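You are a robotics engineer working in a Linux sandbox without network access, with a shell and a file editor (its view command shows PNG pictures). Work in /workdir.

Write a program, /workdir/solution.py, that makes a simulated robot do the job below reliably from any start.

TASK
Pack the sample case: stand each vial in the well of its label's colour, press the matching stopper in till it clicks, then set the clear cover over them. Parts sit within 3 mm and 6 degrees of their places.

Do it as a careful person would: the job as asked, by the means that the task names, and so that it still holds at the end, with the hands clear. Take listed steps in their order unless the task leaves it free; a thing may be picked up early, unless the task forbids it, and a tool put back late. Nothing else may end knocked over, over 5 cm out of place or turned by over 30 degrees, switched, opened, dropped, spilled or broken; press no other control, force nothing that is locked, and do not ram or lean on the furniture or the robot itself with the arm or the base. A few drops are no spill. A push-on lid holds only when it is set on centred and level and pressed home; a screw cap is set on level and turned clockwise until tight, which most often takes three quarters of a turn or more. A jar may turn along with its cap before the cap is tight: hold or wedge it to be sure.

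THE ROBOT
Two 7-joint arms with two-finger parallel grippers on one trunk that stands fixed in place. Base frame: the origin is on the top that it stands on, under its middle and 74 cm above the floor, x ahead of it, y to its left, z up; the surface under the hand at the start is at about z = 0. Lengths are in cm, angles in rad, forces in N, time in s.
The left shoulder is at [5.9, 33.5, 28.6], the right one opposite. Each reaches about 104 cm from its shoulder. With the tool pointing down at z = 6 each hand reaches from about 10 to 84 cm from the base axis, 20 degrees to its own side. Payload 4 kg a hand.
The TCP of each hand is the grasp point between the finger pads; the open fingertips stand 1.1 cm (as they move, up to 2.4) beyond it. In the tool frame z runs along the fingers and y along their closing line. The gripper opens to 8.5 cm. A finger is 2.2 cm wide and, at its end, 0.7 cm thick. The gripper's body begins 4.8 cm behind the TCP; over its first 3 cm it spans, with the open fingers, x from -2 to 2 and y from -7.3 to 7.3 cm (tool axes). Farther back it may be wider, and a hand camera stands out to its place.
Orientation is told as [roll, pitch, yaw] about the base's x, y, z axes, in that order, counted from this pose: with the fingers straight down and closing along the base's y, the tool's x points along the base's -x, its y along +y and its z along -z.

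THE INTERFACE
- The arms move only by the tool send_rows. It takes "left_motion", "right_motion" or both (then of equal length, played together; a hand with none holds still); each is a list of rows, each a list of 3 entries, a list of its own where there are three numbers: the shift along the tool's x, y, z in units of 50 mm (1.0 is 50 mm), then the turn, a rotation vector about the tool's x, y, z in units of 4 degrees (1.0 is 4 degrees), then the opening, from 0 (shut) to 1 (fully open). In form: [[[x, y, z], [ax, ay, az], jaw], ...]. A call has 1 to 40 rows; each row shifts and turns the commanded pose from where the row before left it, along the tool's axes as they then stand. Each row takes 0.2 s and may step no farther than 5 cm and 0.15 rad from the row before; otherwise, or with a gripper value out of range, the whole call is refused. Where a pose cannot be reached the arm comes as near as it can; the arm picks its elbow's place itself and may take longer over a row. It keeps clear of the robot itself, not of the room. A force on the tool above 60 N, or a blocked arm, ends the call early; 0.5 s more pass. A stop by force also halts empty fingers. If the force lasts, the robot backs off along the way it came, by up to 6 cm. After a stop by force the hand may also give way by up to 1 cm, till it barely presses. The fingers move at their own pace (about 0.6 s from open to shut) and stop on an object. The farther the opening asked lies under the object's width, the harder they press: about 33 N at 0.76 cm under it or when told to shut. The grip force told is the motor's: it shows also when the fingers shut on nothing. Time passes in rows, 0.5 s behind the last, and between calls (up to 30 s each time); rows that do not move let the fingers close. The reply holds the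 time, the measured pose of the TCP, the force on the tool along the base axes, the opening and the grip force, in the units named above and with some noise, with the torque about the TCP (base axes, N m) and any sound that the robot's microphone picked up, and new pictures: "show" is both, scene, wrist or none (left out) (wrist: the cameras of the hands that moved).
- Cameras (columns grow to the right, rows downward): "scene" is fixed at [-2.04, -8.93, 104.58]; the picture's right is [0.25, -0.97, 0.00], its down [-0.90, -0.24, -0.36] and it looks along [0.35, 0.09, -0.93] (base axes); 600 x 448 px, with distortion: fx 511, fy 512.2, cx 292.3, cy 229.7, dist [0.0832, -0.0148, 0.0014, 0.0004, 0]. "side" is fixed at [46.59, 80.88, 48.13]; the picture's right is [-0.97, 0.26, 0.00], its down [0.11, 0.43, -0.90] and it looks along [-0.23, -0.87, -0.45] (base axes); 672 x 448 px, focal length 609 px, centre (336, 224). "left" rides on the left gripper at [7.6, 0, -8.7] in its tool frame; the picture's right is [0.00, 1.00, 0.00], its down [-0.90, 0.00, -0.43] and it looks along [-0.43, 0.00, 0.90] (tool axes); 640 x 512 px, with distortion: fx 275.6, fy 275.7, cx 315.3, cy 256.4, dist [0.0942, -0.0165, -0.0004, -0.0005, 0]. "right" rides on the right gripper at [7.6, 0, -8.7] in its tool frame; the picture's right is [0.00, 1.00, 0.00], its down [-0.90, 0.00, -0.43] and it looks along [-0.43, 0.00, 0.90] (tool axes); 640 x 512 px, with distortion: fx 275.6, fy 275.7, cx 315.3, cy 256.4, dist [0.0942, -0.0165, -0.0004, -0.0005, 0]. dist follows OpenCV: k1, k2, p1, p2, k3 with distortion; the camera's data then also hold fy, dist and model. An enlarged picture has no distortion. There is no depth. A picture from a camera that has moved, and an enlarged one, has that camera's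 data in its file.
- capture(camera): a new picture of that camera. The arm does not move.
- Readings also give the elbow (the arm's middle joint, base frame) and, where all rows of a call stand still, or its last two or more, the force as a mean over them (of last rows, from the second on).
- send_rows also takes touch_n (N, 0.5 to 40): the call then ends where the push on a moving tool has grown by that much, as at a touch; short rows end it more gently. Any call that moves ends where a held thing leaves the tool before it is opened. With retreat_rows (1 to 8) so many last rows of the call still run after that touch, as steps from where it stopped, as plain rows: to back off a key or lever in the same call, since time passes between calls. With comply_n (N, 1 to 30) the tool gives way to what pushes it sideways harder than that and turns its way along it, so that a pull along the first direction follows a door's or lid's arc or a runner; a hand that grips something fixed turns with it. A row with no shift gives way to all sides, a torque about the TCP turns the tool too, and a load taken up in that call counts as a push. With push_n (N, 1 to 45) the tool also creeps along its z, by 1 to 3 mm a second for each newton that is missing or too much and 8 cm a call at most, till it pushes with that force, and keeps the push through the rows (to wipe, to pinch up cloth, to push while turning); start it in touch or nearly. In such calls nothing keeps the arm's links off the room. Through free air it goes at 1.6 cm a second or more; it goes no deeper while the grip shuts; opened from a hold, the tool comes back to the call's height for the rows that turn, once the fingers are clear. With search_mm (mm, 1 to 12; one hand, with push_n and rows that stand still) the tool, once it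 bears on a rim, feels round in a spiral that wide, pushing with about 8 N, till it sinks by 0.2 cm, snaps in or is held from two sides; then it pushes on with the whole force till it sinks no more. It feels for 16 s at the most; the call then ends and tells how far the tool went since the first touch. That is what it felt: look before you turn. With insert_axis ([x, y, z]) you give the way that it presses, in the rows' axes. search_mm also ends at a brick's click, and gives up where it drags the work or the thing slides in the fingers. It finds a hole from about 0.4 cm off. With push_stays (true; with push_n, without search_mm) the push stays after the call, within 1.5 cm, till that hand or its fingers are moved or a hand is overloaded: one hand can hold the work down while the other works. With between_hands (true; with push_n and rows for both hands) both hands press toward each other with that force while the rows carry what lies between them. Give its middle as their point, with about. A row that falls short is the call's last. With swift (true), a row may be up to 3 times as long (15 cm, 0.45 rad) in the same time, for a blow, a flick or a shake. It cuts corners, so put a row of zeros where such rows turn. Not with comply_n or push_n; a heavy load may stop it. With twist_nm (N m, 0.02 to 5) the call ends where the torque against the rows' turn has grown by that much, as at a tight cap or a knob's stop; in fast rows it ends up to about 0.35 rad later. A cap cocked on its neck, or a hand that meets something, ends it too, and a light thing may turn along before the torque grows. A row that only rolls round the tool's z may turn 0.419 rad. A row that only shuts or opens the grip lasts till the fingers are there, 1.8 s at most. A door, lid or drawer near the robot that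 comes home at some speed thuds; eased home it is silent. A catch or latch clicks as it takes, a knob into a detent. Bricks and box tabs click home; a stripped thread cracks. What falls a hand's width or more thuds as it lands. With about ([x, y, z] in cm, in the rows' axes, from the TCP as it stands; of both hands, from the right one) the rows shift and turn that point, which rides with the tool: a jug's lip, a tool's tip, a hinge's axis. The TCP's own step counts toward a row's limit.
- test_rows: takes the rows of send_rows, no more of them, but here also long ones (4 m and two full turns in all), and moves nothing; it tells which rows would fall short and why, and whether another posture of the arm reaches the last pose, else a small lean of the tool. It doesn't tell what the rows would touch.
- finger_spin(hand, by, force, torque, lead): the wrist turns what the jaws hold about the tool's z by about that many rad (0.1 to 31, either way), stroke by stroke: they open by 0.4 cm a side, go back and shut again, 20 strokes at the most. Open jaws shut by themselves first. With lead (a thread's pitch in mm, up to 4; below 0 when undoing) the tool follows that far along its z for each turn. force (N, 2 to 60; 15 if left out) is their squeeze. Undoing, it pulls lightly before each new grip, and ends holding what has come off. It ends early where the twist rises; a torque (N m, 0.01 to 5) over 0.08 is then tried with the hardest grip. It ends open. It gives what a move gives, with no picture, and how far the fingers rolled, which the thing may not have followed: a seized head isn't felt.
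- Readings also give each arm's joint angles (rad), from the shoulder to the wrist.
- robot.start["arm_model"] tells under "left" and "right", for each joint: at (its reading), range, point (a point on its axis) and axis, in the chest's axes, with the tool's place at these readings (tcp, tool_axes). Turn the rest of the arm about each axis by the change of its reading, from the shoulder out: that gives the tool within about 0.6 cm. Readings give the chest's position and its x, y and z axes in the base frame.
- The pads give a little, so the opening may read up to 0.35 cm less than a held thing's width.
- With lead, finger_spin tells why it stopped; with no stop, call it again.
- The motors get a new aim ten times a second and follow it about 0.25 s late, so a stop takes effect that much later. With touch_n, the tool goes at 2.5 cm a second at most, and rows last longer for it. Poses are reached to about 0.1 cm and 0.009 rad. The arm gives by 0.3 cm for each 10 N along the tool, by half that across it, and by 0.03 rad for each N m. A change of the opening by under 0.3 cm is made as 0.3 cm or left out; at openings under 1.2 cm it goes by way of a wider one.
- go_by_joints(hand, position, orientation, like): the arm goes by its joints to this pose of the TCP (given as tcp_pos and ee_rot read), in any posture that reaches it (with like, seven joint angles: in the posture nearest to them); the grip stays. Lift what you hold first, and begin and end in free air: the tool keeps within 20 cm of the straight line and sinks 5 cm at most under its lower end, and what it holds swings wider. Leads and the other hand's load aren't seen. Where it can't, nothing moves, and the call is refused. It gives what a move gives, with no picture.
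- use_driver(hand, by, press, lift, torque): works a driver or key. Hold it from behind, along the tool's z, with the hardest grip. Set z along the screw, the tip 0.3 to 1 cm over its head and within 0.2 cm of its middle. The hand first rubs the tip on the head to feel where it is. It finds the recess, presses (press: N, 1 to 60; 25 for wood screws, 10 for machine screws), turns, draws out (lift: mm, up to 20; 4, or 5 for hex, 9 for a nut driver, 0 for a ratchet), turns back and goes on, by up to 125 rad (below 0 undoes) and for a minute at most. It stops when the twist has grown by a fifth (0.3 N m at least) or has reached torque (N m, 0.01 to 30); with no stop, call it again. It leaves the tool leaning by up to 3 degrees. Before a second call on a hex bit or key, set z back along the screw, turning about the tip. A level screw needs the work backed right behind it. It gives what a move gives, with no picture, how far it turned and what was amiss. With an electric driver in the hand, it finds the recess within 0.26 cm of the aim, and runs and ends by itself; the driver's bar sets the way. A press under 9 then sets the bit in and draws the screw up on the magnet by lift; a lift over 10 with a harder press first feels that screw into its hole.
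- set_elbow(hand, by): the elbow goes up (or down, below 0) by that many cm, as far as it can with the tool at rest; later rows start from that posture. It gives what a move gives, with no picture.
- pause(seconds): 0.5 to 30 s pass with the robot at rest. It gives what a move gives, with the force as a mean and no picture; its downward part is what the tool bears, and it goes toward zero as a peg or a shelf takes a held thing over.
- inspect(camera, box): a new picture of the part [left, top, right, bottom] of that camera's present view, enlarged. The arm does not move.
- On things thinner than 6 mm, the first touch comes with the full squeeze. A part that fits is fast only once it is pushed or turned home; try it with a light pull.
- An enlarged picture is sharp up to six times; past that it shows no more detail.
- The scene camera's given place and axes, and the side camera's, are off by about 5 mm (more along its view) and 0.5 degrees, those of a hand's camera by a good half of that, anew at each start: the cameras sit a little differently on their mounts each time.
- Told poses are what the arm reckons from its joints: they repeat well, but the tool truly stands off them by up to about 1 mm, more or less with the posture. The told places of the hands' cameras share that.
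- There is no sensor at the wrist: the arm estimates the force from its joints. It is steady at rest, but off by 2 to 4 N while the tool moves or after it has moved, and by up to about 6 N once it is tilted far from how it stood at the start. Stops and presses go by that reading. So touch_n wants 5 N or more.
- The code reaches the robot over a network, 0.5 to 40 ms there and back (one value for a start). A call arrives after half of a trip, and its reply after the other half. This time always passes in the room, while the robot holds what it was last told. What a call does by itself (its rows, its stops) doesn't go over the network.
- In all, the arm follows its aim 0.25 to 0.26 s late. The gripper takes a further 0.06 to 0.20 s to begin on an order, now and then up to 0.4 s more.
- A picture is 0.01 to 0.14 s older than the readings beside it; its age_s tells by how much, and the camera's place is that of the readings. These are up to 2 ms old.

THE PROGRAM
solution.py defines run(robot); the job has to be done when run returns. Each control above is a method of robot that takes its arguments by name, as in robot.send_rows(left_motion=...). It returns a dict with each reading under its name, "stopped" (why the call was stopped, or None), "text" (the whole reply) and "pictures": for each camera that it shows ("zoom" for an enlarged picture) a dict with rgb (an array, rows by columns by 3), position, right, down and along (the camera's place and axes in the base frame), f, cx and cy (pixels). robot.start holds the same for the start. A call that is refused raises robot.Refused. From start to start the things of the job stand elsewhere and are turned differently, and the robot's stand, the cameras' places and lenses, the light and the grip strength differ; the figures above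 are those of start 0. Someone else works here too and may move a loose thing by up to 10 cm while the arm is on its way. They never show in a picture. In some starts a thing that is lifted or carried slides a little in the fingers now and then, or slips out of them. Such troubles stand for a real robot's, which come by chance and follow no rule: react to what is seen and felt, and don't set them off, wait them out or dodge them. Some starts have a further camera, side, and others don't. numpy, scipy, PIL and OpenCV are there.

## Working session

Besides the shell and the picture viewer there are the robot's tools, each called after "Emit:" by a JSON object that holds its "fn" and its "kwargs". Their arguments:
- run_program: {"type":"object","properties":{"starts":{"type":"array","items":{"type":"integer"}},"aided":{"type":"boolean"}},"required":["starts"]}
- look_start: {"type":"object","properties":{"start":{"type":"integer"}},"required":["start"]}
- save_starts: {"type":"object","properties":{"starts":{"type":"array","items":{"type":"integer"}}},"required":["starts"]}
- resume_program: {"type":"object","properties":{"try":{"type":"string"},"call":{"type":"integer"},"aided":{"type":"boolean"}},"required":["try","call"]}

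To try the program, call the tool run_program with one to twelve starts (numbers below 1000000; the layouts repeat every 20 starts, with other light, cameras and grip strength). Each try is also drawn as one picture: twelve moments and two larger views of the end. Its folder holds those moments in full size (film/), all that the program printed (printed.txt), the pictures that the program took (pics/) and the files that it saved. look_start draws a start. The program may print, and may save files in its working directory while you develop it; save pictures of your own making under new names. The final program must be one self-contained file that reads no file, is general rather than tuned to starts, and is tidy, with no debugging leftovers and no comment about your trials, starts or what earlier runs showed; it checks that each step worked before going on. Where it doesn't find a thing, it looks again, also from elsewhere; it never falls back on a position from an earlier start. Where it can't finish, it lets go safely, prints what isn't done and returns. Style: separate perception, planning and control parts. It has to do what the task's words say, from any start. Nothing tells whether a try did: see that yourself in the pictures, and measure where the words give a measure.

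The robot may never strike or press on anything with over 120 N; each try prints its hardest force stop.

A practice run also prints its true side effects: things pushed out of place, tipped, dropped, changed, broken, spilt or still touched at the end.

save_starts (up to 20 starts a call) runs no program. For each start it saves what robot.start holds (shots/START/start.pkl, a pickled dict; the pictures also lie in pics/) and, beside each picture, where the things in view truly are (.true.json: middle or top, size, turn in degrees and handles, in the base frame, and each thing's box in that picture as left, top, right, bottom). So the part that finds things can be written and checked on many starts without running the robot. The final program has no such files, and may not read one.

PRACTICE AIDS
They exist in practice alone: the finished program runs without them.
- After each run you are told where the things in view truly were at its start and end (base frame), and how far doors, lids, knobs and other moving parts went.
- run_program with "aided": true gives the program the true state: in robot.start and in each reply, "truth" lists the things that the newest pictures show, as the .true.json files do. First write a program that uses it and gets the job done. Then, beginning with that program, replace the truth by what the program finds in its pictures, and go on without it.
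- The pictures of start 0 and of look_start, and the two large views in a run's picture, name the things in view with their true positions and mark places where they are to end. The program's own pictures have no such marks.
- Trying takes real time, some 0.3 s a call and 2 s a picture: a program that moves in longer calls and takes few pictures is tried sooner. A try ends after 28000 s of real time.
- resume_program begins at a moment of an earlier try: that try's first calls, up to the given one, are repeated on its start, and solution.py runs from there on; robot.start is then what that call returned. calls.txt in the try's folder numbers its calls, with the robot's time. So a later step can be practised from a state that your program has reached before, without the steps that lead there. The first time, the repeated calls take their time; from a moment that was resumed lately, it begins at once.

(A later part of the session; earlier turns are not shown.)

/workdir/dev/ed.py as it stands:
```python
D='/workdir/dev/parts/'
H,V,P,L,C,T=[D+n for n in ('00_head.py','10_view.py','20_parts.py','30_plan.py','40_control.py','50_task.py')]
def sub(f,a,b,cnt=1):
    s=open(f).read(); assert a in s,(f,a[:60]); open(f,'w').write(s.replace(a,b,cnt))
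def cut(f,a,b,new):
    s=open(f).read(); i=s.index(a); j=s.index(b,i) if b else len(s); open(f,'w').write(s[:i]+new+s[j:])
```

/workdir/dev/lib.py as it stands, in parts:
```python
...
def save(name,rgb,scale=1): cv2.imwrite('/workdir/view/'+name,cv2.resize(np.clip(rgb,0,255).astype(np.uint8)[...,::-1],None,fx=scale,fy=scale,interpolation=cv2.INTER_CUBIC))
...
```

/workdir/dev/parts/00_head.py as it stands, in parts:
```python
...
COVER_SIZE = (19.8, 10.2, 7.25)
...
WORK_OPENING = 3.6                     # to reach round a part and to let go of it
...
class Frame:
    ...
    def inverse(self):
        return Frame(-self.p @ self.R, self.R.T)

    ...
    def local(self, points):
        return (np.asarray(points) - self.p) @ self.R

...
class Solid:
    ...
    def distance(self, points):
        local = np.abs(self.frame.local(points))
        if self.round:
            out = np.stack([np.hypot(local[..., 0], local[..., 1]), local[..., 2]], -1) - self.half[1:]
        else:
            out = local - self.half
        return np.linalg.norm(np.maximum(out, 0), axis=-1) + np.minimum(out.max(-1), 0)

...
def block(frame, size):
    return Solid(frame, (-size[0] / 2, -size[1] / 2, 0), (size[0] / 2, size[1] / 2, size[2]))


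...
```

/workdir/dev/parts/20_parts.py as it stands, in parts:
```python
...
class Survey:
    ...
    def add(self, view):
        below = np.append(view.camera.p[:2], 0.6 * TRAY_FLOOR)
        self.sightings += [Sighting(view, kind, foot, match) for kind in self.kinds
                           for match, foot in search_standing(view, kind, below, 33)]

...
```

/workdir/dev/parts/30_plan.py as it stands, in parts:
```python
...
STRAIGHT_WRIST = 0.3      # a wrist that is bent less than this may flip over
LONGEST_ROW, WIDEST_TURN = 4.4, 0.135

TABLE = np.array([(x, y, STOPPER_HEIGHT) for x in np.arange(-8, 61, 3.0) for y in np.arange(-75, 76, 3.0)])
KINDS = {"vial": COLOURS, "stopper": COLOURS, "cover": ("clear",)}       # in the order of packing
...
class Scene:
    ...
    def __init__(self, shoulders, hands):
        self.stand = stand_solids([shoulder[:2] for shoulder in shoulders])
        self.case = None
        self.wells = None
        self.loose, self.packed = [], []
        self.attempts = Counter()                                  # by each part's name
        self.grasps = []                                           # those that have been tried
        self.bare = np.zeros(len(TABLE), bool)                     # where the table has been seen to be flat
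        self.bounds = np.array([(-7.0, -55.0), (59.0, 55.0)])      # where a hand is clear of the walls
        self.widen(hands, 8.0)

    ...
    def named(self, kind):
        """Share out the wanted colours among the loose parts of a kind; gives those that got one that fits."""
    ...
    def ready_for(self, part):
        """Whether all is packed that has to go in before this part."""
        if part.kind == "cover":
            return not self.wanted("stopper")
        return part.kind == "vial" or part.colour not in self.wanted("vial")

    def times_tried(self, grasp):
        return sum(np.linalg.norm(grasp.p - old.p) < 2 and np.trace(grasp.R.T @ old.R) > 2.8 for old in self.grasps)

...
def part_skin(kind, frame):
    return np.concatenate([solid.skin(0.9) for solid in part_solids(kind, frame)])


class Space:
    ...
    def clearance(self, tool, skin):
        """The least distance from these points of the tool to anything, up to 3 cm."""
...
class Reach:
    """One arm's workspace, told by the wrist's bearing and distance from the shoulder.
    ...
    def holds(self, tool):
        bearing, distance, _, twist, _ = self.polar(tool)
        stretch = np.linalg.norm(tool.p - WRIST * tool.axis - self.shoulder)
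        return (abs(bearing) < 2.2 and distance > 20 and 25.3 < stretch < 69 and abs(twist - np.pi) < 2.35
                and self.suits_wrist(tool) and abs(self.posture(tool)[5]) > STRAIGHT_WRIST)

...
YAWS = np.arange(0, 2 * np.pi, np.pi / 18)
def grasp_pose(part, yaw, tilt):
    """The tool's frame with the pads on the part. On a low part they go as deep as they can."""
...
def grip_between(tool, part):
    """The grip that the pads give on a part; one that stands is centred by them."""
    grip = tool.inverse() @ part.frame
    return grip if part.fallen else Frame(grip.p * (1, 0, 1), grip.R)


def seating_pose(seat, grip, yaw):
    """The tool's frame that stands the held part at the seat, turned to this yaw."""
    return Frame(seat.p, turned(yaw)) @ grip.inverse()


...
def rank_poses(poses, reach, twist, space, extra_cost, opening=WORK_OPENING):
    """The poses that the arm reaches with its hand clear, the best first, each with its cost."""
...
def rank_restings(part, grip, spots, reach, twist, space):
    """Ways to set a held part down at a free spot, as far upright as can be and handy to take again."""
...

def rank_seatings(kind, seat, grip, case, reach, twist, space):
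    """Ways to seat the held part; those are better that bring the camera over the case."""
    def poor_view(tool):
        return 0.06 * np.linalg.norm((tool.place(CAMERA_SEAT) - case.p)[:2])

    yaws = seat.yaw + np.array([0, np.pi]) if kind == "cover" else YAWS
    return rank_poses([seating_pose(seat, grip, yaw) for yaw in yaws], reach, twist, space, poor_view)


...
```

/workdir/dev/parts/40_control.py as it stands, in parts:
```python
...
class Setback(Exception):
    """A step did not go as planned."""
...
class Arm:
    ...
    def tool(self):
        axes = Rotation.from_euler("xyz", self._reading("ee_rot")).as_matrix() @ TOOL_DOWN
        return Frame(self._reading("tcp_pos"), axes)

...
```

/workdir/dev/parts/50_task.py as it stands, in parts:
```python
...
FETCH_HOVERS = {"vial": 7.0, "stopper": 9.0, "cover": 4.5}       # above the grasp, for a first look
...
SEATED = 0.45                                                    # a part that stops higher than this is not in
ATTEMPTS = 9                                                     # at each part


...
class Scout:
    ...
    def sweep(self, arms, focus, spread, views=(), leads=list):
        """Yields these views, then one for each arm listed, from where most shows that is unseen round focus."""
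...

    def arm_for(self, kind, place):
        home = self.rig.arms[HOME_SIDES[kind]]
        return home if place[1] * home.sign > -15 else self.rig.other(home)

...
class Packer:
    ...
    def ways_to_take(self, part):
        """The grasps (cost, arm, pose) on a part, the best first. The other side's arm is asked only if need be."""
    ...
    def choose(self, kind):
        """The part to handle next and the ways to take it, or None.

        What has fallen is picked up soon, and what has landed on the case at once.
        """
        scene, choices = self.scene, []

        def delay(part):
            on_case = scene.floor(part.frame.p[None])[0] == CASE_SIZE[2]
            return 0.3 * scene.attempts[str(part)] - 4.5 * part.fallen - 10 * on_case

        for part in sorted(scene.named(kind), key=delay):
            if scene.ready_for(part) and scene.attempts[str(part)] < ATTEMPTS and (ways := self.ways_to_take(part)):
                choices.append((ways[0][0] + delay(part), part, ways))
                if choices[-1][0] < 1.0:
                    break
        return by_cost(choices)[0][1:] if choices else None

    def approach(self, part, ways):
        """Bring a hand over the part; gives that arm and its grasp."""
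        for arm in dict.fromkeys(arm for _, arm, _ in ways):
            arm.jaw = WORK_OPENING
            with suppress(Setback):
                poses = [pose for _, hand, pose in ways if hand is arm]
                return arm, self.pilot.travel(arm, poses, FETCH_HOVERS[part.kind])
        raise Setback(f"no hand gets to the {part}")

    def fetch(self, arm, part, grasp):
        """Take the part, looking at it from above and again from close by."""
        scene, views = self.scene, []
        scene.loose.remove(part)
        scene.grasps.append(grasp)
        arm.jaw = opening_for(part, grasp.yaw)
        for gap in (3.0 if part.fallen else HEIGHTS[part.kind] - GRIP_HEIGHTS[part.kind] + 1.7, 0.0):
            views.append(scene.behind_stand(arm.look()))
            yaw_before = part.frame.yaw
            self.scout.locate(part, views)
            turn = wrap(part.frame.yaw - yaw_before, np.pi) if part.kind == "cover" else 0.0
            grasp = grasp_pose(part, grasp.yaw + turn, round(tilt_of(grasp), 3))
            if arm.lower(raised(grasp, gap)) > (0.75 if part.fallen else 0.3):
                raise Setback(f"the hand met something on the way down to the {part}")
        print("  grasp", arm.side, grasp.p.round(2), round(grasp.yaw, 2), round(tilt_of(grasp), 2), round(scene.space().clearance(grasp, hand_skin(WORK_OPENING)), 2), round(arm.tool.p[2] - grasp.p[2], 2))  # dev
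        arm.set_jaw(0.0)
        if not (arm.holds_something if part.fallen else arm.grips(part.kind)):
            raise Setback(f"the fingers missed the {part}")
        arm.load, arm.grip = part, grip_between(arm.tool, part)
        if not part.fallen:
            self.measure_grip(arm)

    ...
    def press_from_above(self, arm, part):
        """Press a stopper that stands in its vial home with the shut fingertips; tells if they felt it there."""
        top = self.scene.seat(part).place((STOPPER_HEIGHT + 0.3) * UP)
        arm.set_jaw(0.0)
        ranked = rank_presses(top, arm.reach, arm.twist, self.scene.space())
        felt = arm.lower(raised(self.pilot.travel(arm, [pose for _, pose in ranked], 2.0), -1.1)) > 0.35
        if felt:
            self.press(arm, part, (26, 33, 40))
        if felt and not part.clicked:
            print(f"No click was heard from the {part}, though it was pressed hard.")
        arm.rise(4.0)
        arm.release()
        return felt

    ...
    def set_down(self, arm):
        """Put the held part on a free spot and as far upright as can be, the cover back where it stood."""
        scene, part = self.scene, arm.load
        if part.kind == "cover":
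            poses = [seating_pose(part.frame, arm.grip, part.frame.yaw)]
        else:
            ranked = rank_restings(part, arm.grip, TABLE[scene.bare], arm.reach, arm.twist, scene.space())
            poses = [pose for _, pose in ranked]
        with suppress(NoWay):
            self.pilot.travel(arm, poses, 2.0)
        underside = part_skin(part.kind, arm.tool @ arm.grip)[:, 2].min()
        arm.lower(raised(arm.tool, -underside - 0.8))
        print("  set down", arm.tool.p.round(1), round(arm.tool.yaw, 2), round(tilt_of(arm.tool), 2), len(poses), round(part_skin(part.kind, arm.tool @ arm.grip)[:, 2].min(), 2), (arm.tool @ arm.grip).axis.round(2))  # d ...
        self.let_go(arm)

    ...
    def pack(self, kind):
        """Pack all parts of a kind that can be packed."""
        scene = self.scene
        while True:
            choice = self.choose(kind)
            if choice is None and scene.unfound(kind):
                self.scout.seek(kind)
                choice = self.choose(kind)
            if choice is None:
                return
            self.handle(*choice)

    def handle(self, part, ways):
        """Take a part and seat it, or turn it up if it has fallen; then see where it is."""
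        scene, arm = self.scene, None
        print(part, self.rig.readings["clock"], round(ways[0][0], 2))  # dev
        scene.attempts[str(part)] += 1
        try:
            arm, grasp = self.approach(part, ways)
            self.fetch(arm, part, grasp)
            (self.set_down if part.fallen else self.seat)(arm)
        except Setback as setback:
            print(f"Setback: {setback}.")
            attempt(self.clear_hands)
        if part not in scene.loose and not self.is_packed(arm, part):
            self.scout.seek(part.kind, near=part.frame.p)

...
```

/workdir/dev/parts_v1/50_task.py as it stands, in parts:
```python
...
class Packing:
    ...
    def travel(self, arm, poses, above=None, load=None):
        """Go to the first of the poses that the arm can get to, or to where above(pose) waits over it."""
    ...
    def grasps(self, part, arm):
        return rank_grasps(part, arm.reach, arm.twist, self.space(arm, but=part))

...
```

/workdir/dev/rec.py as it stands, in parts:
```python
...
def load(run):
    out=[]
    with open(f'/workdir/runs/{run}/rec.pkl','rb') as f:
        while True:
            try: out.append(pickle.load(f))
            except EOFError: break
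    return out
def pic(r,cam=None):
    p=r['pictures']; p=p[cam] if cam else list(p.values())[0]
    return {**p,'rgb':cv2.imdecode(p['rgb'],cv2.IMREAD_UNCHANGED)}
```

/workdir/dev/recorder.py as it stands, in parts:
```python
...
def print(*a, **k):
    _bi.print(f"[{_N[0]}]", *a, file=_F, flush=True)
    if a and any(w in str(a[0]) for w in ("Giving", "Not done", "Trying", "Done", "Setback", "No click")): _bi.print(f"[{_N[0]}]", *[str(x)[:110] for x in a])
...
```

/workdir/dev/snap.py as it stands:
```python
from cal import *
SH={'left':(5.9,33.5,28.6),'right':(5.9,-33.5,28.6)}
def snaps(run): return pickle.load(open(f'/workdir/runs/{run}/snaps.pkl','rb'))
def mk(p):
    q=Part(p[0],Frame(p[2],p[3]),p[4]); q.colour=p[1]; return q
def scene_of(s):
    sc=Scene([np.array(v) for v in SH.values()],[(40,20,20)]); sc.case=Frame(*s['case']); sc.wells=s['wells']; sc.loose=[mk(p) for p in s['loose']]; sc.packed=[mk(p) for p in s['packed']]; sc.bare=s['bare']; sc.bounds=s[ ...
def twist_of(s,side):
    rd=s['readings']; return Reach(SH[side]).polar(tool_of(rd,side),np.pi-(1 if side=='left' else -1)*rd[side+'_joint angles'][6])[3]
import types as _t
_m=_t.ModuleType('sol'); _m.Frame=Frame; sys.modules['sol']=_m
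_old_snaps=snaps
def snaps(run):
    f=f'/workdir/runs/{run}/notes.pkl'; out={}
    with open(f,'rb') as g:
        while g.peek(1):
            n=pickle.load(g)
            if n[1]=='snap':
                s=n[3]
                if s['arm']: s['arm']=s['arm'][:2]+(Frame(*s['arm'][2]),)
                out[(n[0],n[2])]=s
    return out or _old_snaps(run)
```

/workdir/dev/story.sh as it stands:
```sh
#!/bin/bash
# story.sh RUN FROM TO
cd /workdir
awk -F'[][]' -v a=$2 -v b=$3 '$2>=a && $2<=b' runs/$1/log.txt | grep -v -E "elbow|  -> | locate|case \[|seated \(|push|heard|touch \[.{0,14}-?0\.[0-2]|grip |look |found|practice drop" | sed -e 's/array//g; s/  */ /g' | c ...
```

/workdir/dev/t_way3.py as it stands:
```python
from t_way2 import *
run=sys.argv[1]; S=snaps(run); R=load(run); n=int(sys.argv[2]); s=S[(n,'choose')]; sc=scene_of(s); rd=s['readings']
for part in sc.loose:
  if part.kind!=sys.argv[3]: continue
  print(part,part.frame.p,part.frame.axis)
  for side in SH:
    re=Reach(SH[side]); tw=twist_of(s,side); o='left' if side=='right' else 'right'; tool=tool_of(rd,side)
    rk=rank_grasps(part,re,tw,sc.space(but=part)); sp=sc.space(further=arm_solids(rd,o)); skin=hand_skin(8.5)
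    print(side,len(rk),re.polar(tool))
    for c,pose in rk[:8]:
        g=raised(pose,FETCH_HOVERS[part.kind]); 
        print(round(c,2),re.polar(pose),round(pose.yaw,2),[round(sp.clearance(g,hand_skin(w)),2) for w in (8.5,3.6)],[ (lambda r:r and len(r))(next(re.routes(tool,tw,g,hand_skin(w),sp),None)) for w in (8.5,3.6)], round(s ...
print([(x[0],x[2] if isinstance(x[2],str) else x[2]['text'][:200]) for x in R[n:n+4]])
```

Emit:
{"fn": "run_program", "kwargs": {"starts": [82,89,92,98,61,63], "aided": true}}

```text
start 82: the program ran to its end; ended at 951 s after 626 calls; force stops 0; side effects: none; picture: runs/017_start82/film.png
truly, at the start (base frame, cm): sample case middle [31.2, -4.1, 1.6], turned -61.0 degrees; black vial middle [45.0, 25.7, 3.2], turned -126.0 degrees; yellow vial middle [39.0, 25.2, 3.2], turned -27.0 degrees; green vial middle [37.2, 13.6, 3.2], turned -68.0 degrees; red vial middle [33.7, 32.1, 3.2], turned -100.0 degrees; purple vial middle [37.8, 18.8, 3.2], turned -41.0 degrees; orange vial middle [48.6, 21.2, 3.2], turned 102.0 degrees; white vial middle [47.7, 31.0, 3.2], turned 39.0 degrees; blue vial middle [32.8, 14.9, 3.2], turned -96.0 degrees; case cover middle [42.5, -32.5, 5.0], turned -90.0 degrees; black stopper middle [28.7, -37.2, 1.4], turned 77.0 degrees; yellow stopper middle [34.9, -43.8, 1.4], turned 178.0 degrees; green stopper middle [33.5, -21.0, 1.4], turned 11.0 degrees; red stopper middle [32.7, -29.7, 1.4], turned -90.0 degrees; purple stopper middle [17.3, -23.5, 1.0], turned 26.0 degrees; orange stopper middle [9.2, -40.7, 1.0], turned -111.0 degrees
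truly, at the end (base frame, cm): sample case middle [31.3, -4.1, 1.6], turned -61.0 degrees; black vial middle [30.0, 3.1, 4.0], turned 133.0 degrees; yellow vial middle [32.2, -1.0, 4.0], turned -56.0 degrees; green vial middle [34.4, -5.0, 4.0], turned -145.0 degrees; red vial middle [36.6, -9.1, 4.0], turned 60.0 degrees; purple vial middle [26.0, 0.8, 4.0], turned -11.0 degrees; orange vial middle [28.2, -3.1, 4.0], turned 122.0 degrees; white vial middle [30.4, -7.2, 4.0], turned 70.0 degrees; blue vial middle [32.6, -11.3, 4.0], turned -33.0 degrees; case cover middle [31.3, -4.1, 5.8], turned -61.0 degrees; black stopper middle [30.0, 3.1, 6.9], turned 16.0 degrees; yellow stopper middle [32.2, -1.0, 6.9], turned -7.0 degrees; green stopper middle [34.4, -5.0, 6.9], turned 142.0 degrees; red stopper middle [36.6, -9.1, 6.9], turned -100.0 degrees; purple stopper middle [26.0, 0.8, 6.9], turned 36.0 degrees; orange stopper middle [28.2, -3.1, 6.9], turned -81.0 degrees
[71] Setback: the left arm was stopped on its way (practice drop of green vial).
[253] Setback: the right arm was stopped on its way (practice drop of green stopper).
[281] Setback: the right arm was stopped on its way (practice drop of yellow stopper).
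[414] Setback: the right arm was stopped on its way.
[626] Done: the case is packed and covered.
real 983 calls 626

start 89: the program ran to its end; ended at 790 s after 517 calls; force stops 0; side effects: none; picture: runs/017_start89/film.png
truly, at the start (base frame, cm): sample case middle [32.3, -17.0, 1.6], turned 179.0 degrees; black vial middle [44.6, 7.4, 3.2], turned 68.0 degrees; yellow vial middle [37.9, 17.0, 3.2], turned -113.0 degrees; green vial middle [31.7, 3.2, 3.2], turned 179.0 degrees; red vial middle [29.8, 11.1, 3.2], turned -152.0 degrees; purple vial middle [27.3, -1.4, 3.2], turned 33.0 degrees; orange vial middle [45.5, 15.4, 3.2], turned 7.0 degrees; white vial middle [45.6, 20.0, 3.2], turned -9.0 degrees; blue vial middle [35.9, 12.7, 3.2], turned -2.0 degrees; case cover middle [40.9, -48.2, 5.0], turned -89.0 degrees; black stopper middle [7.0, -54.4, 1.0], turned -61.0 degrees; yellow stopper middle [32.3, -57.0, 1.4], turned -73.0 degrees; green stopper middle [30.3, -36.6, 1.4], turned -177.0 degrees; red stopper middle [31.1, -45.5, 1.4], turned -89.0 degrees; purple stopper middle [23.6, -57.7, 1.4], turned 69.0 degrees; orange stopper middle [3.2, -43.3, 1.0], turned -23.0 degrees
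truly, at the end (base frame, cm): sample case middle [32.3, -17.0, 1.6], turned 179.0 degrees; black vial middle [39.2, -19.4, 4.0], turned 19.0 degrees; yellow vial middle [34.6, -19.3, 4.0], turned 143.0 degrees; green vial middle [30.0, -19.2, 4.0], turned 169.0 degrees; red vial middle [25.4, -19.2, 4.0], turned -42.0 degrees; purple vial middle [39.3, -14.8, 4.0], turned -125.0 degrees; orange vial middle [34.7, -14.7, 4.0], turned -83.0 degrees; white vial middle [30.0, -14.7, 4.0], turned 22.0 degrees; blue vial middle [25.5, -14.5, 4.0], turned 31.0 degrees; case cover middle [40.9, -48.2, 5.0], turned -89.0 degrees; black stopper middle [39.2, -19.4, 6.9], turned 44.0 degrees; yellow stopper middle [34.2, -54.2, 1.4], turned -87.0 degrees; green stopper middle [30.0, -19.2, 6.9], turned -87.0 degrees; red stopper middle [25.4, -19.2, 6.9], turned 81.0 degrees; purple stopper middle [39.3, -14.8, 6.9], turned 81.0 degrees; orange stopper middle [34.7, -14.7, 6.9], turned 19.0 degrees
[121] Setback: the left arm was stopped on its way (practice drop of yellow vial).
[281] Setback: the right arm was stopped on its way (practice drop of yellow stopper).
[350] Setback: the right arm was stopped on its way (practice drop of black stopper).
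[372] Setback: the black stopper is not where it was.
[517] Not done: yellow stopper, clear cover.
real 822 calls 517

start 92: the program ran to its end; ended at 930 s after 588 calls; force stops 0; side effects: none; picture: runs/017_start92/film.png
truly, at the start (base frame, cm): sample case middle [27.7, -9.8, 1.6], turned 40.0 degrees; black vial middle [35.0, 25.4, 3.2], turned -62.0 degrees; yellow vial middle [41.4, 7.6, 3.2], turned -90.0 degrees; green vial middle [42.0, 17.1, 3.2], turned -92.0 degrees; red vial middle [39.9, 26.7, 3.2], turned 27.0 degrees; purple vial middle [27.6, 12.4, 3.2], turned 140.0 degrees; orange vial middle [36.3, 18.7, 3.2], turned -165.0 degrees; white vial middle [30.1, 17.5, 3.2], turned -1.0 degrees; blue vial middle [38.8, 12.0, 3.2], turned 175.0 degrees; case cover middle [44.2, -41.5, 5.0], turned -100.0 degrees; black stopper middle [14.6, -34.2, 1.0], turned -111.0 degrees; yellow stopper middle [33.1, -48.0, 1.4], turned -100.0 degrees; green stopper middle [40.5, -25.7, 1.0], turned 125.0 degrees; red stopper middle [35.1, -37.0, 1.4], turned -100.0 degrees; purple stopper middle [7.0, -43.4, 1.0], turned 60.0 degrees; orange stopper middle [15.5, -48.8, 1.0], turned 133.0 degrees
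truly, at the end (base frame, cm): sample case middle [27.7, -9.7, 1.6], turned 40.0 degrees; black vial middle [21.0, -12.4, 4.0], turned -52.0 degrees; yellow vial middle [24.5, -9.4, 4.0], turned -39.0 degrees; green vial middle [28.0, -6.5, 4.0], turned -122.0 degrees; red vial middle [31.4, -3.6, 4.0], turned -122.0 degrees; purple vial middle [23.9, -15.9, 4.0], turned -173.0 degrees; orange vial middle [27.5, -12.9, 4.0], turned 165.0 degrees; white vial middle [31.0, -10.0, 4.0], turned -41.0 degrees; blue vial middle [34.5, -7.0, 4.0], turned 35.0 degrees; case cover middle [27.7, -9.7, 5.8], turned 40.0 degrees; black stopper middle [21.0, -12.4, 6.9], turned -89.0 degrees; yellow stopper middle [24.5, -9.4, 6.9], turned -40.0 degrees; green stopper middle [28.0, -6.5, 6.9], turned 155.0 degrees; red stopper middle [31.4, -3.6, 6.9], turned -70.0 degrees; purple stopper middle [23.9, -15.9, 6.9], turned 150.0 degrees; orange stopper middle [27.5, -12.9, 6.9], turned -175.0 degrees
[75] Setback: the left arm was stopped on its way (practice drop of purple vial).
[310] Setback: the right arm was stopped on its way (practice drop of orange stopper).
[473] Setback: the right arm was stopped on its way (practice drop of black stopper).
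[588] Done: the case is packed and covered.
real 977 calls 588

start 98: the program ran to its end; ended at 775 s after 511 calls; force stops 0; side effects: none; picture: runs/017_start98/film.png
truly, at the start (base frame, cm): sample case middle [33.0, -10.4, 1.6], turned 151.0 degrees; black vial middle [28.6, 28.7, 3.2], turned -85.0 degrees; yellow vial middle [40.0, 7.3, 3.2], turned -29.0 degrees; green vial middle [30.7, 5.5, 3.2], turned -100.0 degrees; red vial middle [31.9, 19.6, 3.2], turned 165.0 degrees; purple vial middle [43.2, 19.3, 3.2], turned -176.0 degrees; orange vial middle [37.9, 24.9, 3.2], turned -155.0 degrees; white vial middle [33.7, 12.5, 3.2], turned -74.0 degrees; blue vial middle [45.7, 27.5, 3.2], turned 16.0 degrees; case cover middle [38.1, -37.3, 5.0], turned -91.0 degrees; yellow stopper middle [28.1, -45.5, 1.4], turned -91.0 degrees; green stopper middle [28.4, -28.7, 1.4], turned -91.0 degrees; red stopper middle [29.2, -39.8, 1.4], turned 28.0 degrees; purple stopper middle [19.9, -28.1, 1.4], turned -2.0 degrees; orange stopper middle [20.9, -36.8, 1.4], turned -65.0 degrees; white stopper middle [7.6, -24.1, 1.0], turned 5.0 degrees
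truly, at the end (base frame, cm): sample case middle [32.9, -10.4, 1.6], turned 151.0 degrees; black vial middle [37.9, -15.7, 4.0], turned -173.0 degrees; yellow vial middle [33.9, -13.5, 4.0], turned -49.0 degrees; green vial middle [29.8, -11.4, 4.0], turned -70.0 degrees; red vial middle [25.8, -9.2, 4.0], turned -125.0 degrees; purple vial middle [40.1, -11.8, 4.0], turned 35.0 degrees; orange vial middle [36.1, -9.4, 4.0], turned 166.0 degrees; white vial middle [32.0, -7.2, 4.0], turned -153.0 degrees; blue vial middle [28.1, -5.0, 4.0], turned -94.0 degrees; case cover middle [33.0, -10.3, 5.8], turned -29.0 degrees; black stopper middle [37.9, -15.7, 6.9], turned 156.0 degrees; yellow stopper middle [33.9, -13.5, 6.9], turned 139.0 degrees; green stopper middle [29.8, -11.4, 6.9], turned -81.0 degrees; red stopper middle [25.8, -9.2, 6.9], turned 68.0 degrees; purple stopper middle [40.1, -11.8, 6.9], turned -120.0 degrees; orange stopper middle [36.1, -9.4, 6.9], turned 81.0 degrees
[185] Setback: the left arm was stopped on its way (practice drop of black vial).
[272] Setback: the white stopper is not where it was.
[317] Setback: the left arm was stopped on its way (practice drop of purple stopper).
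[389] Setback: the left arm was stopped on its way (practice drop of orange stopper).
[511] Done: the case is packed and covered.
real 861 calls 511

start 61: the program ran to its end; ended at 707 s after 519 calls; force stops 0; side effects: none; picture: runs/017_start61/film.png
truly, at the start (base frame, cm): sample case middle [30.3, -12.7, 1.6], turned 29.0 degrees; black vial middle [42.7, 5.9, 3.2], turned 64.0 degrees; yellow vial middle [36.5, 10.3, 3.2], turned 25.0 degrees; green vial middle [48.9, 5.4, 3.2], turned 69.0 degrees; red vial middle [38.3, 23.9, 3.2], turned -83.0 degrees; purple vial middle [44.5, 17.2, 3.2], turned 121.0 degrees; orange vial middle [38.1, 3.4, 3.2], turned 41.0 degrees; white vial middle [50.7, 17.7, 3.2], turned 162.0 degrees; blue vial middle [38.2, 18.1, 3.2], turned 103.0 degrees; case cover middle [44.1, -42.7, 5.0], turned -85.0 degrees; black stopper middle [12.0, -41.6, 1.0], turned -165.0 degrees; yellow stopper middle [34.9, -55.0, 1.4], turned 80.0 degrees; green stopper middle [32.0, -33.9, 1.4], turned -21.0 degrees; red stopper middle [35.1, -28.4, 1.0], turned 14.0 degrees; purple stopper middle [28.8, -29.4, 1.0], turned 171.0 degrees; orange stopper middle [20.7, -55.5, 1.0], turned -156.0 degrees
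truly, at the end (base frame, cm): sample case middle [30.2, -12.7, 1.6], turned 29.0 degrees; black vial middle [23.2, -14.0, 4.0], turned 83.0 degrees; yellow vial middle [27.1, -11.7, 4.0], turned 65.0 degrees; green vial middle [31.2, -9.5, 4.0], turned -51.0 degrees; red vial middle [35.2, -7.2, 4.0], turned 137.0 degrees; purple vial middle [25.4, -18.0, 4.0], turned 171.0 degrees; orange vial middle [29.4, -15.7, 4.0], turned 21.0 degrees; white vial middle [33.4, -13.6, 4.0], turned 112.0 degrees; blue vial middle [37.4, -11.3, 4.0], turned -97.0 degrees; case cover middle [44.1, -42.7, 5.0], turned -85.0 degrees; black stopper middle [23.2, -14.0, 6.9], turned -74.0 degrees; yellow stopper middle [27.1, -11.7, 6.9], turned 152.0 degrees; green stopper middle [31.2, -9.5, 6.9], turned -10.0 degrees; red stopper middle [35.2, -7.2, 6.9], turned 124.0 degrees; purple stopper middle [25.4, -18.0, 6.9], turned -96.0 degrees; orange stopper middle [29.4, -15.7, 6.9], turned 14.0 degrees
[123] Setback: the left arm was stopped on its way (practice drop of red vial).
[217] Setback: the right arm was stopped on its way (practice drop of green stopper).
[280] Setback: the right arm was stopped on its way (practice drop of yellow stopper).
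[469] Setback: the blue stopper is not where it was.
[491] Setback: no hand gets to the blue stopper.
[495] Setback: no hand gets to the blue stopper.
[499] Setback: no hand gets to the blue stopper.
[503] Setback: no hand gets to the blue stopper.
[507] Setback: no hand gets to the blue stopper.
[511] Setback: no hand gets to the blue stopper.
[515] Setback: no hand gets to the blue stopper.
[519] Setback: no hand gets to the blue stopper.
[519] Not done: blue stopper, clear cover.
real 839 calls 519

start 63: the program ran to its end; ended at 918 s after 588 calls; force stops 0; side effects: none; picture: runs/017_start63/film.png
truly, at the start (base frame, cm): sample case middle [27.4, -4.4, 1.6], turned 53.0 degrees; black vial middle [38.9, 35.0, 3.2], turned -54.0 degrees; yellow vial middle [51.3, 25.8, 3.2], turned 167.0 degrees; green vial middle [38.6, 15.8, 3.2], turned -85.0 degrees; red vial middle [47.9, 16.3, 3.2], turned -137.0 degrees; purple vial middle [33.3, 12.2, 3.2], turned -6.0 degrees; orange vial middle [43.6, 11.8, 3.2], turned 10.0 degrees; white vial middle [37.4, 25.9, 3.2], turned 7.0 degrees; blue vial middle [49.0, 32.4, 3.2], turned -70.0 degrees; case cover middle [44.1, -31.5, 5.0], turned -86.0 degrees; black stopper middle [26.8, -40.9, 1.4], turned 42.0 degrees; yellow stopper middle [36.0, -39.7, 1.4], turned 129.0 degrees; green stopper middle [33.7, -23.9, 1.4], turned -86.0 degrees; red stopper middle [34.1, -29.5, 1.4], turned -86.0 degrees; purple stopper middle [26.0, -27.3, 1.4], turned -62.0 degrees; orange stopper middle [12.1, -21.0, 1.0], turned 29.0 degrees
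truly, at the end (base frame, cm): sample case middle [27.4, -4.4, 1.6], turned 53.0 degrees; black vial middle [21.5, -8.5, 4.0], turned -34.0 degrees; yellow vial middle [24.2, -4.7, 4.0], turned 156.0 degrees; green vial middle [27.0, -1.1, 4.0], turned -175.0 degrees; red vial middle [29.8, 2.5, 4.0], turned -137.0 degrees; purple vial middle [25.1, -11.2, 4.0], turned 144.0 degrees; orange vial middle [27.9, -7.5, 4.0], turned 22.0 degrees; white vial middle [30.7, -4.0, 4.0], turned -113.0 degrees; blue vial middle [33.4, -0.2, 4.0], turned 150.0 degrees; case cover middle [27.4, -4.4, 5.8], turned 53.0 degrees; black stopper middle [21.5, -8.5, 6.9], turned 31.0 degrees; yellow stopper middle [24.2, -4.7, 6.9], turned 156.0 degrees; green stopper middle [27.0, -1.1, 6.9], turned 145.0 degrees; red stopper middle [29.8, 2.5, 6.9], turned -15.0 degrees; purple stopper middle [25.1, -11.2, 6.9], turned 18.0 degrees; orange stopper middle [27.9, -7.5, 6.9], turned -61.0 degrees
[160] Setback: the left arm was stopped on its way (practice drop of orange vial).
[320] Setback: the left arm was stopped on its way (practice drop of orange stopper).
[348] Setback: the right arm was stopped on its way.
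[400] Setback: the left arm was stopped on its way (practice drop of green stopper).
[433] Setback: the green stopper is not where it was.
[588] Done: the case is packed and covered.
real 909 calls 588
```

```bash
cd /workdir; sed -n '/^\[46[0-9]\]/,/^\[495\]/p' runs/017_start61/log.txt | cut -c1-170; cd dev; python3 t_way3.py 017_start61 491 stopper | cut -c1-200; cd ../runs; for r in 017_start82 017_start63; do echo "== $r"; awk '/^\[[0-9]+\] [a-z]+ (vial|stopper|cover) [0-9]/{cur=$0} /  grasp /{g=$0} /  grip /{h=$0} /left the tool/{print cur; print g; print h; print $0}' $r/log.txt | sed 's/array//g; s/  */ /g' | cut -c1-120; done; ../dev/story.sh 017_start89 281 350
```

```text
[461]   grip 2.57 (array([-0.  , -0.01,  0.03,  0.  ]), 0.76)
[461]   case [ 30.32 -12.59   0.  ] 0.5115 0.77
[462]   touch [-0.02  0.08  0.03] [-0.7, 0.9, 1.6]
[463]    heard: snap
[463]   push 20 [ 27.2  -11.65   9.14] [-1.1, -0.7, 17.1]
[466]   case [ 30.33 -12.59   0.  ] 0.5113 0.79
[466]   seated (0.72, array([0.02, 0.03, 0.01]))
[466] blue stopper 642.4 1.28
[469] Setback: the blue stopper is not where it was.
[472]   stray [ 37.1 -47.    1.2] [-0.14 -0.04  0.99] 0.63
[476]   unwind right [0.003, 0.321, 0.714, 2.046, -0.281, 0.869, -0.991] [-0.55  0.28  0.    2.03 -0.01  0.83 -1.3 ] [ 35.86 -51.26  16.99]
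[477]      -> right [-0.52, 0.278, 0.044, 2.028, -0.017, 0.833, -1.286] [15.81, -39.19, 68.97] [ 35.82 -51.29  16.99]
[485]   examine 3 (array([ 36.79, -46.76,   1.68]), array([0.21, 0.98, 0.01])) 7.9
[485] found stopper [('blue', 0.0), ('purple', 20.6)]
[485] blue stopper 669.6 6.52
[491] Setback: no hand gets to the blue stopper.
[491] blue stopper 678.4 6.52
[495] Setback: no hand gets to the blue stopper.
blue stopper [ 36.579 -47.74    1.672] [0.209 0.978 0.009]
left 1 [ 0.226 36.959 28.19   2.26  -0.001]
5.52 [-1.419 67.953  3.078  3.996  0.829] 2.58 [np.float64(-0.14), np.float64(-0.14)] [None, None] 0.36
right 0 [-0.649 22.11  28.07   4.013 -0.002]
[('send_rows', 'clock: 678.4\nleft_tcp_pos: [42.03, 41.96, 28.19]\nleft_ee_rot: [-0.007, -0.001, 2.486]\nleft_force: [-1.5, -1.5, -1.5]\nleft_mean force: [-1.56, -1.48, -1.53]\nleft_ft_torque: [0.33, 
== 017_start82
[401] yellow stopper 606.1 0.04
[410] grasp right [31.03 17.98 3.68] -2.79 0.0 3.0 -0.0
[412] grip 2.52 (([-0.03, -0.02, -0.1 , -0.01]), 0.83)
[414] stopped: stopped in row 9 (right hand): the held thing left the tool; the commanded pose is now the measured one
== 017_start63
[338] orange stopper 501.3 3.8
[344] grasp right [ 14.09 -25.14 2.72] -2.99 -0.62 1.13 0.02
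[317] grip 2.56 (([-0.04, 0.01, 0.05, 0.01]), 0.82)
[348] stopped: stopped in row 8 (right hand): the held thing left the tool; the commanded pose is now the measured one
[285] stray [ 33.9 -54. 1.2] [ 0.08 -0. -1. ] 0.65
[298] examine 3 (([ 34.21, -54.11, 1.39]), ([-0.01, -0.01, 1. ])) 8.9
[298] blue stopper 439.4 0.3
[299] unwind right [-0.232, 0.293, 0.677, 2.073, -0.241, 0.85, -1.442] [-0.77 0.26 0. 2.06 0. 0.82 -1.72] [ 30.36 -56.69 16.96]
[307] grasp right [ 31.16 -51.11 3.65] 2.97 0.0 0.9 -0.07
[319] purple stopper 469.8 0.81
[320] unwind right [0.129, 0.168, -0.71, 2.236, 0.157, 0.782, -1.299] [ 0.77 0.11 0. 2.25 0. 0.77 -1.13] [ 25.27 -14.34 17. ]
[327] grasp right [ 23.41 -58. 3.74] 1.05 -0.15 3.0 0.02
[338] black stopper 497.6 0.95
[345] grasp right [ 6.94 -54.24 3.62] 1.05 -0.15 3.0 -0.03
[349] DROP black stopper [ 7.1 -54.35 13.99]
```

View /workdir/runs/017_start61/film.png

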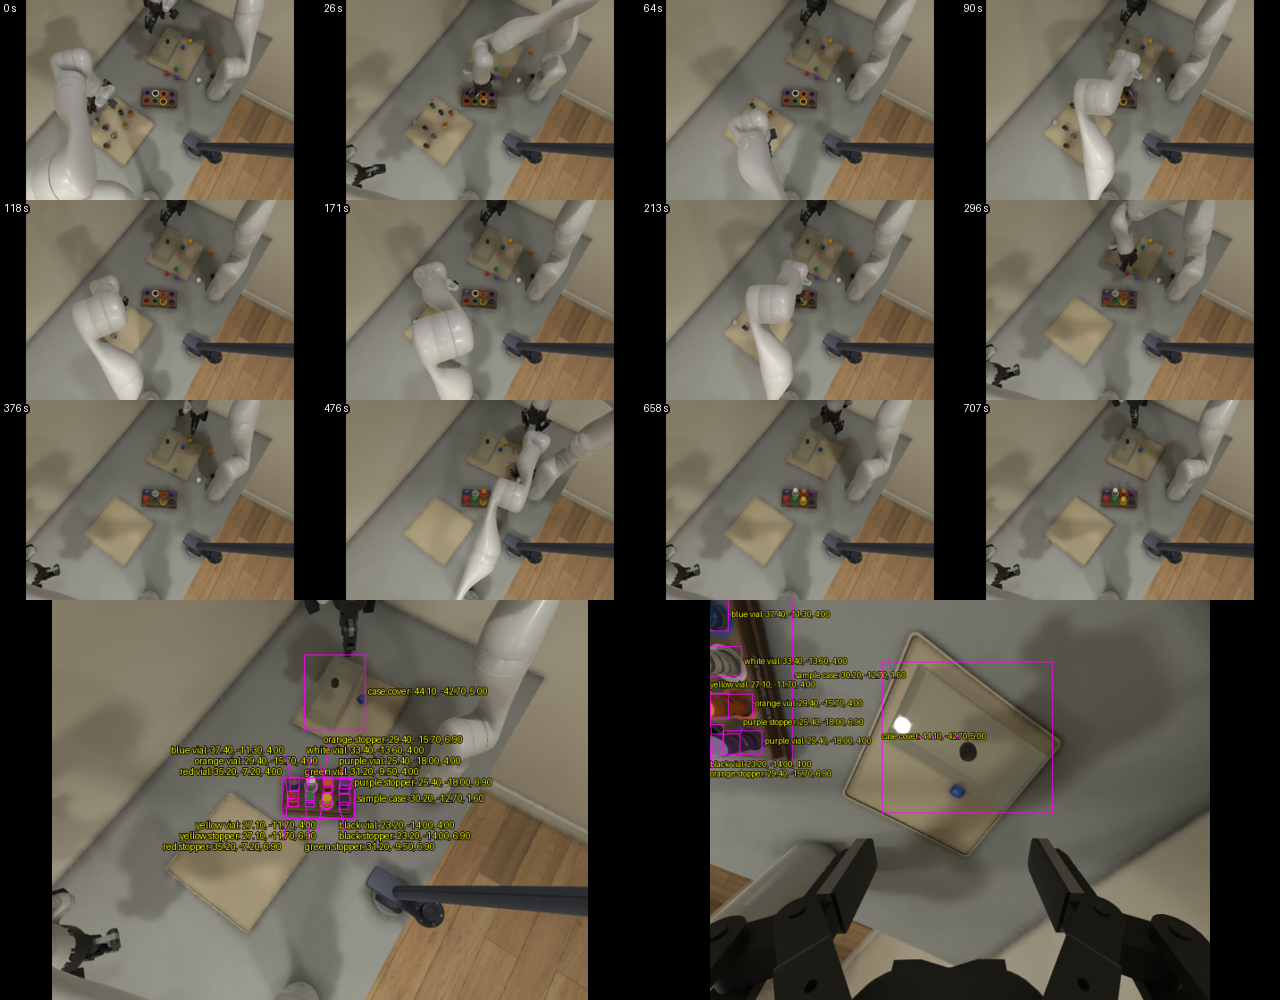

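```bash
cd /workdir/dev && python3 - <<'EOF'
from ed import *
cut(L,"def rank_seatings","def rank_seatings",'''def cover_spots(cover, scene):
    """Frames in which the cover would stand flat and out of the way, the nearest first."""
    space, margin = scene.space(), part_skin("cover", Frame((0, 0, 0))) * (1.2, 1.5, 1.0)
    spots = sorted(TABLE[scene.bare] * (1, 1, 0), key=lambda spot: np.linalg.norm(spot - cover.frame.p))
    for frame in (Frame(spot, turned(yaw)) for spot, yaw in product(spots, YAWS[:18:3])):
        under = (np.abs(frame.local(TABLE)[:, :2]) < (8.0, 3.5)).all(1)
        if scene.bare[under].all() and space.clearance(frame, margin) > 2.9:
            yield frame


''')
EOF
cat > t_spots.py <<'EOF'
from snap import *
import glob,time
for f in sorted(glob.glob('/workdir/runs/01[5-7]*/notes.pkl')):
    run=f.split('/')[-2]
    try: S=snaps(run)
    except Exception: continue
    s=next((s for (n,t),s in S.items() if t=='choose' and len(s['packed'])==14),None)
    if s is None: continue
    sc=scene_of(s); cover=[p for p in sc.loose if p.kind=='cover'][0]; sc.loose.remove(cover); t=time.time()
    fr=list(islice(cover_spots(cover,sc),60)); re=Reach(SH['right']); grip=grip_between(grasp_pose(cover,cover.frame.yaw,0),cover)
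    ok=[f for f in fr if any(re.holds(seating_pose(f,grip,f.yaw+k)) for k in (0,np.pi))]
    print(run,sc.bare.sum(),len(fr),len(ok),[(f.p[:2].round().tolist(),round(f.yaw,1)) for f in ok[:2]],round(time.time()-t,1))
EOF
python3 t_spots.py; python3 - <<'EOF'
from cal import *
R=load('017_start89'); ims=[pic(r[2])['rgb'] for r in R[285:299] if r[0]=='inspect']
save('c89.png',np.hstack([cv2.resize(i,(400,320)) for i in ims]))
EOF
```

```text
015_start58 226 2 0 [] 0.1
016_start62 184 3 3 [([52.0, -6.0], np.float64(1.6)), ([49.0, -3.0], np.float64(2.1))] 0.1
016_start69 228 4 0 [] 0.1
016_start72 140 1 0 [] 0.1
016_start75 177 1 1 [([46.0, 9.0], np.float64(1.6))] 0.1
016_start76 139 0 0 [] 0.1
016_start78 209 1 0 [] 0.1
017_start61 253 30 4 [([49.0, -21.0], np.float64(0.5)), ([52.0, -18.0], np.float64(1.0))] 0.1
017_start63 264 13 13 [([49.0, -9.0], np.float64(0.5)), ([52.0, -9.0], np.float64(-0.0))] 0.2
017_start82 266 26 21 [([55.0, -9.0], np.float64(1.6)), ([52.0, -6.0], np.float64(1.6))] 0.2
017_start89 298 60 59 [([10.0, -63.0], np.float64(-0.0)), ([7.0, -63.0], np.float64(-0.0))] 0.2
017_start92 288 30 26 [([34.0, 15.0], np.float64(0.5)), ([31.0, 15.0], np.float64(-0.0))] 0.2
017_start98 312 43 26 [([37.0, 15.0], np.float64(1.0)), ([34.0, 15.0], np.float64(0.5))] 0.2
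```

View /workdir/view/c89.png

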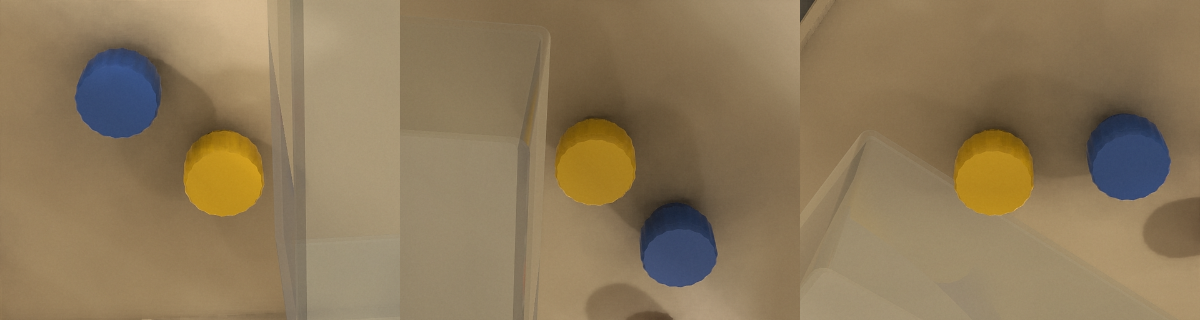

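```bash
cd /workdir/dev && python3 - <<'EOF'
from ed import *
cut(L,"def cover_spots","def rank_seatings",'''def rank_cover_restings(cover, grip, scene, reach, twist):
    """Ways to set the held cover down where the table is flat, near by but well away from the other parts."""
    def awkwardness(tool):
        gap = min([25.0] + [np.linalg.norm(tool.p - part.frame.p) for part in scene.loose])
        return 0.05 * np.linalg.norm(tool.p - cover.frame.p) - 0.2 * gap

    def suits(frame):
        under = (np.abs(frame.local(TABLE)[:, :2]) < (8.0, 3.5)).all(1)
        return scene.bare[under].all() and space.clearance(frame, surroundings) > 2.9

    space, surroundings = scene.space(), part_skin("cover", Frame((0, 0, 0))) * (1.2, 1.5, 1.0)
    frames = (Frame(spot, turned(yaw)) for spot, yaw in product(TABLE[scene.bare] * (1, 1, 0), YAWS[::3]))
    poses = [seating_pose(frame, grip, frame.yaw) for frame in filter(suits, frames)]
    return rank_poses(poses, reach, twist, space, awkwardness)


''')
sub(L,'''        self.grasps = []  ''','''        self.blocked = set()                                       # parts that no hand gets to, as things stand
        self.grasps = []  ''')
sub(L,'''    def times_tried(self, grasp):''','''    def due(self, kind):
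        """The loose parts of a kind that may be packed now and have not been given up."""
        return [part for part in self.named(kind) if self.ready_for(part) and self.attempts[str(part)] < ATTEMPTS]

    def times_tried(self, grasp):''')
sub(T,'''ATTEMPTS = 9                                                     # at each part
''','')
sub(L,"LONGEST_ROW, WIDEST_TURN = 4.4, 0.135\n","LONGEST_ROW, WIDEST_TURN = 4.4, 0.135\nATTEMPTS = 9              # at each part\n")
sub(T,'''        for part in sorted(scene.named(kind), key=delay):
            if scene.ready_for(part) and scene.attempts[str(part)] < ATTEMPTS and (ways := self.ways_to_take(part)):
''','''        for part in sorted(scene.due(kind), key=delay):
            if part not in scene.blocked and (ways := self.ways_to_take(part)):
''')
cut(T,"    def approach(self, part, ways):","    def fetch",'''    def cover_in_the_way(self, kind):
        """The cover and the ways to take it, if a part of this kind is hemmed in by it; else None."""
        scene = self.scene
        for cover in scene.named("cover"):
            gaps = [block(cover.frame, COVER_SIZE).distance(part.frame.p) for part in scene.due(kind)]
            if kind != "cover" and min(gaps, default=np.inf) < 6.0 and scene.attempts[str(cover)] < 3:
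                self.scout.look_for_room()
                if ways := self.ways_to_take(cover):
                    return cover, ways
        return None

    def approach(self, part, ways):
        """Bring a hand over the part; gives that arm and its grasp."""
        for arm in dict.fromkeys(arm for _, arm, _ in ways):
            arm.jaw = WORK_OPENING
            with suppress(NoWay):
                poses = [pose for _, hand, pose in ways if hand is arm]
                return arm, self.pilot.travel(arm, poses, FETCH_HOVERS[part.kind])
        self.scene.blocked.add(part)
        raise Setback(f"no hand gets to the {part}")

''')
sub(T,'''        scene.loose.remove(part)
        scene.grasps.append(grasp)
''','''        scene.loose.remove(part)
        scene.blocked.clear()
        scene.grasps.append(grasp)
''')
cut(T,'''        """Put the held part on a free spot''',"        with suppress(NoWay):\n            self.pilot.travel(arm, poses, 2.0)",'''        """Put the held part on a free spot, as far upright as can be; failing that, where the hand is."""
        scene, part = self.scene, arm.load
        if part.kind == "cover":
            ranked = rank_cover_restings(part, arm.grip, scene, arm.reach, arm.twist)
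            ranked.append((np.inf, part.frame @ arm.grip.inverse()))
        else:
            ranked = rank_restings(part, arm.grip, TABLE[scene.bare], arm.reach, arm.twist, scene.space())
''')
sub(T,"self.pilot.travel(arm, poses, 2.0)\n        underside","self.pilot.travel(arm, [pose for _, pose in ranked], 2.0)\n        underside")
sub(T,"len(poses), round(part_skin","len(ranked), round(part_skin")
sub(T,'''            if choice is None:
                return
            self.handle''','''            choice = choice or self.cover_in_the_way(kind)
            if choice is None:
                return
            self.handle''')
sub(T,'''"""Take a part and seat it, or turn it up if it has fallen; then see where it is."""''','''"""Take a part and seat it, or only move it if it has fallen or is in the way; then see where it is."""''')
sub(T,"(self.set_down if part.fallen else self.seat)(arm)","(self.seat if scene.ready_for(part) and not part.fallen else self.set_down)(arm)")
sub(T,'''    def arm_for(self, kind, place):''','''    def look_for_room(self):
        """Learn where the table is bare, now that parts have been taken off it."""
        left, right = self.rig.arms.values()
        list(self.sweep([left] * 4 + [right] * 2, self.scene.case.p + (12.0, 15.0, 0.0), 20.0))

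    def arm_for(self, kind, place):''')
EOF
grep -n "def handle" -A18 parts/50_task.py; grep -n "def is_packed" -A16 parts/50_task.py; tail -5 ../runs/017_start89/calls.txt; grep -n "Not done" -B6 ../runs/017_start89/log.txt | cut -c1-150
```

```text
461:    def handle(self, part, ways):
462-        """Take a part and seat it, or only move it if it has fallen or is in the way; then see where it is."""
463-        scene, arm = self.scene, None
464-        print(part, self.rig.readings["clock"], round(ways[0][0], 2))  # dev
465-        scene.attempts[str(part)] += 1
466-        try:
467-            arm, grasp = self.approach(part, ways)
468-            self.fetch(arm, part, grasp)
469-            (self.seat if scene.ready_for(part) and not part.fallen else self.set_down)(arm)
470-        except Setback as setback:
471-            print(f"Setback: {setback}.")
472-            attempt(self.clear_hands)
473-        if part not in scene.loose and not self.is_packed(arm, part):
474-            self.scout.seek(part.kind, near=part.frame.p)
475-
476-    def finish(self):
477-        """Move the hands clear, and tell what is not done."""
478-        for step in [self.clear_hands] + [partial(self.pilot.park, arm) for arm in self.arms]:
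479-            with suppress(Setback):
422:    def is_packed(self, arm, part):
423-        """Whether a part that has left the hand is in its seat; a stopper is pressed home there if need be."""
424-        scene = self.scene
425-        if np.linalg.norm(part.frame.p - scene.seat(part).p) > 1.5:
426-            return False
427-        scene.packed.append(part)
428-        scene.move_case(scene.case)
429-        packed = attempt(lambda: self.scout.sees_seated(arm, part))
430-        if packed and part.kind == "stopper" and not part.clicked:
431-            packed = attempt(lambda: self.press_from_above(arm, part))
432-        if not packed:
433-            scene.packed.remove(part)
434-        return packed
435-
436-    def clear_hands(self):
437-        """After a setback: empty hands, above all that stands about."""
438-        for arm in self.arms:
513 785.4 s send_rows
514 787.0 s send_rows
515 787.0 s capture
516 787.3 s test_rows
517 790.5 s send_rows
285-[510]   case [ 32.26 -16.88   0.  ] -0.0154 0.79
286-[511]   touch [0.03 0.01 0.11] [0.8, 0.4, 0.5]
287-[512]    heard: snap
288-[512]   push 20 [ 35.13 -15.2    9.36] [-0.5, -0.1, 20.4]
289-[515]   case [ 32.25 -16.88   0.  ] -0.016 0.83
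290-[515]   seated (0.9, array([ 0.  , -0.  , -0.01]))
291:[517] Not done: yellow stopper, clear cover.
```

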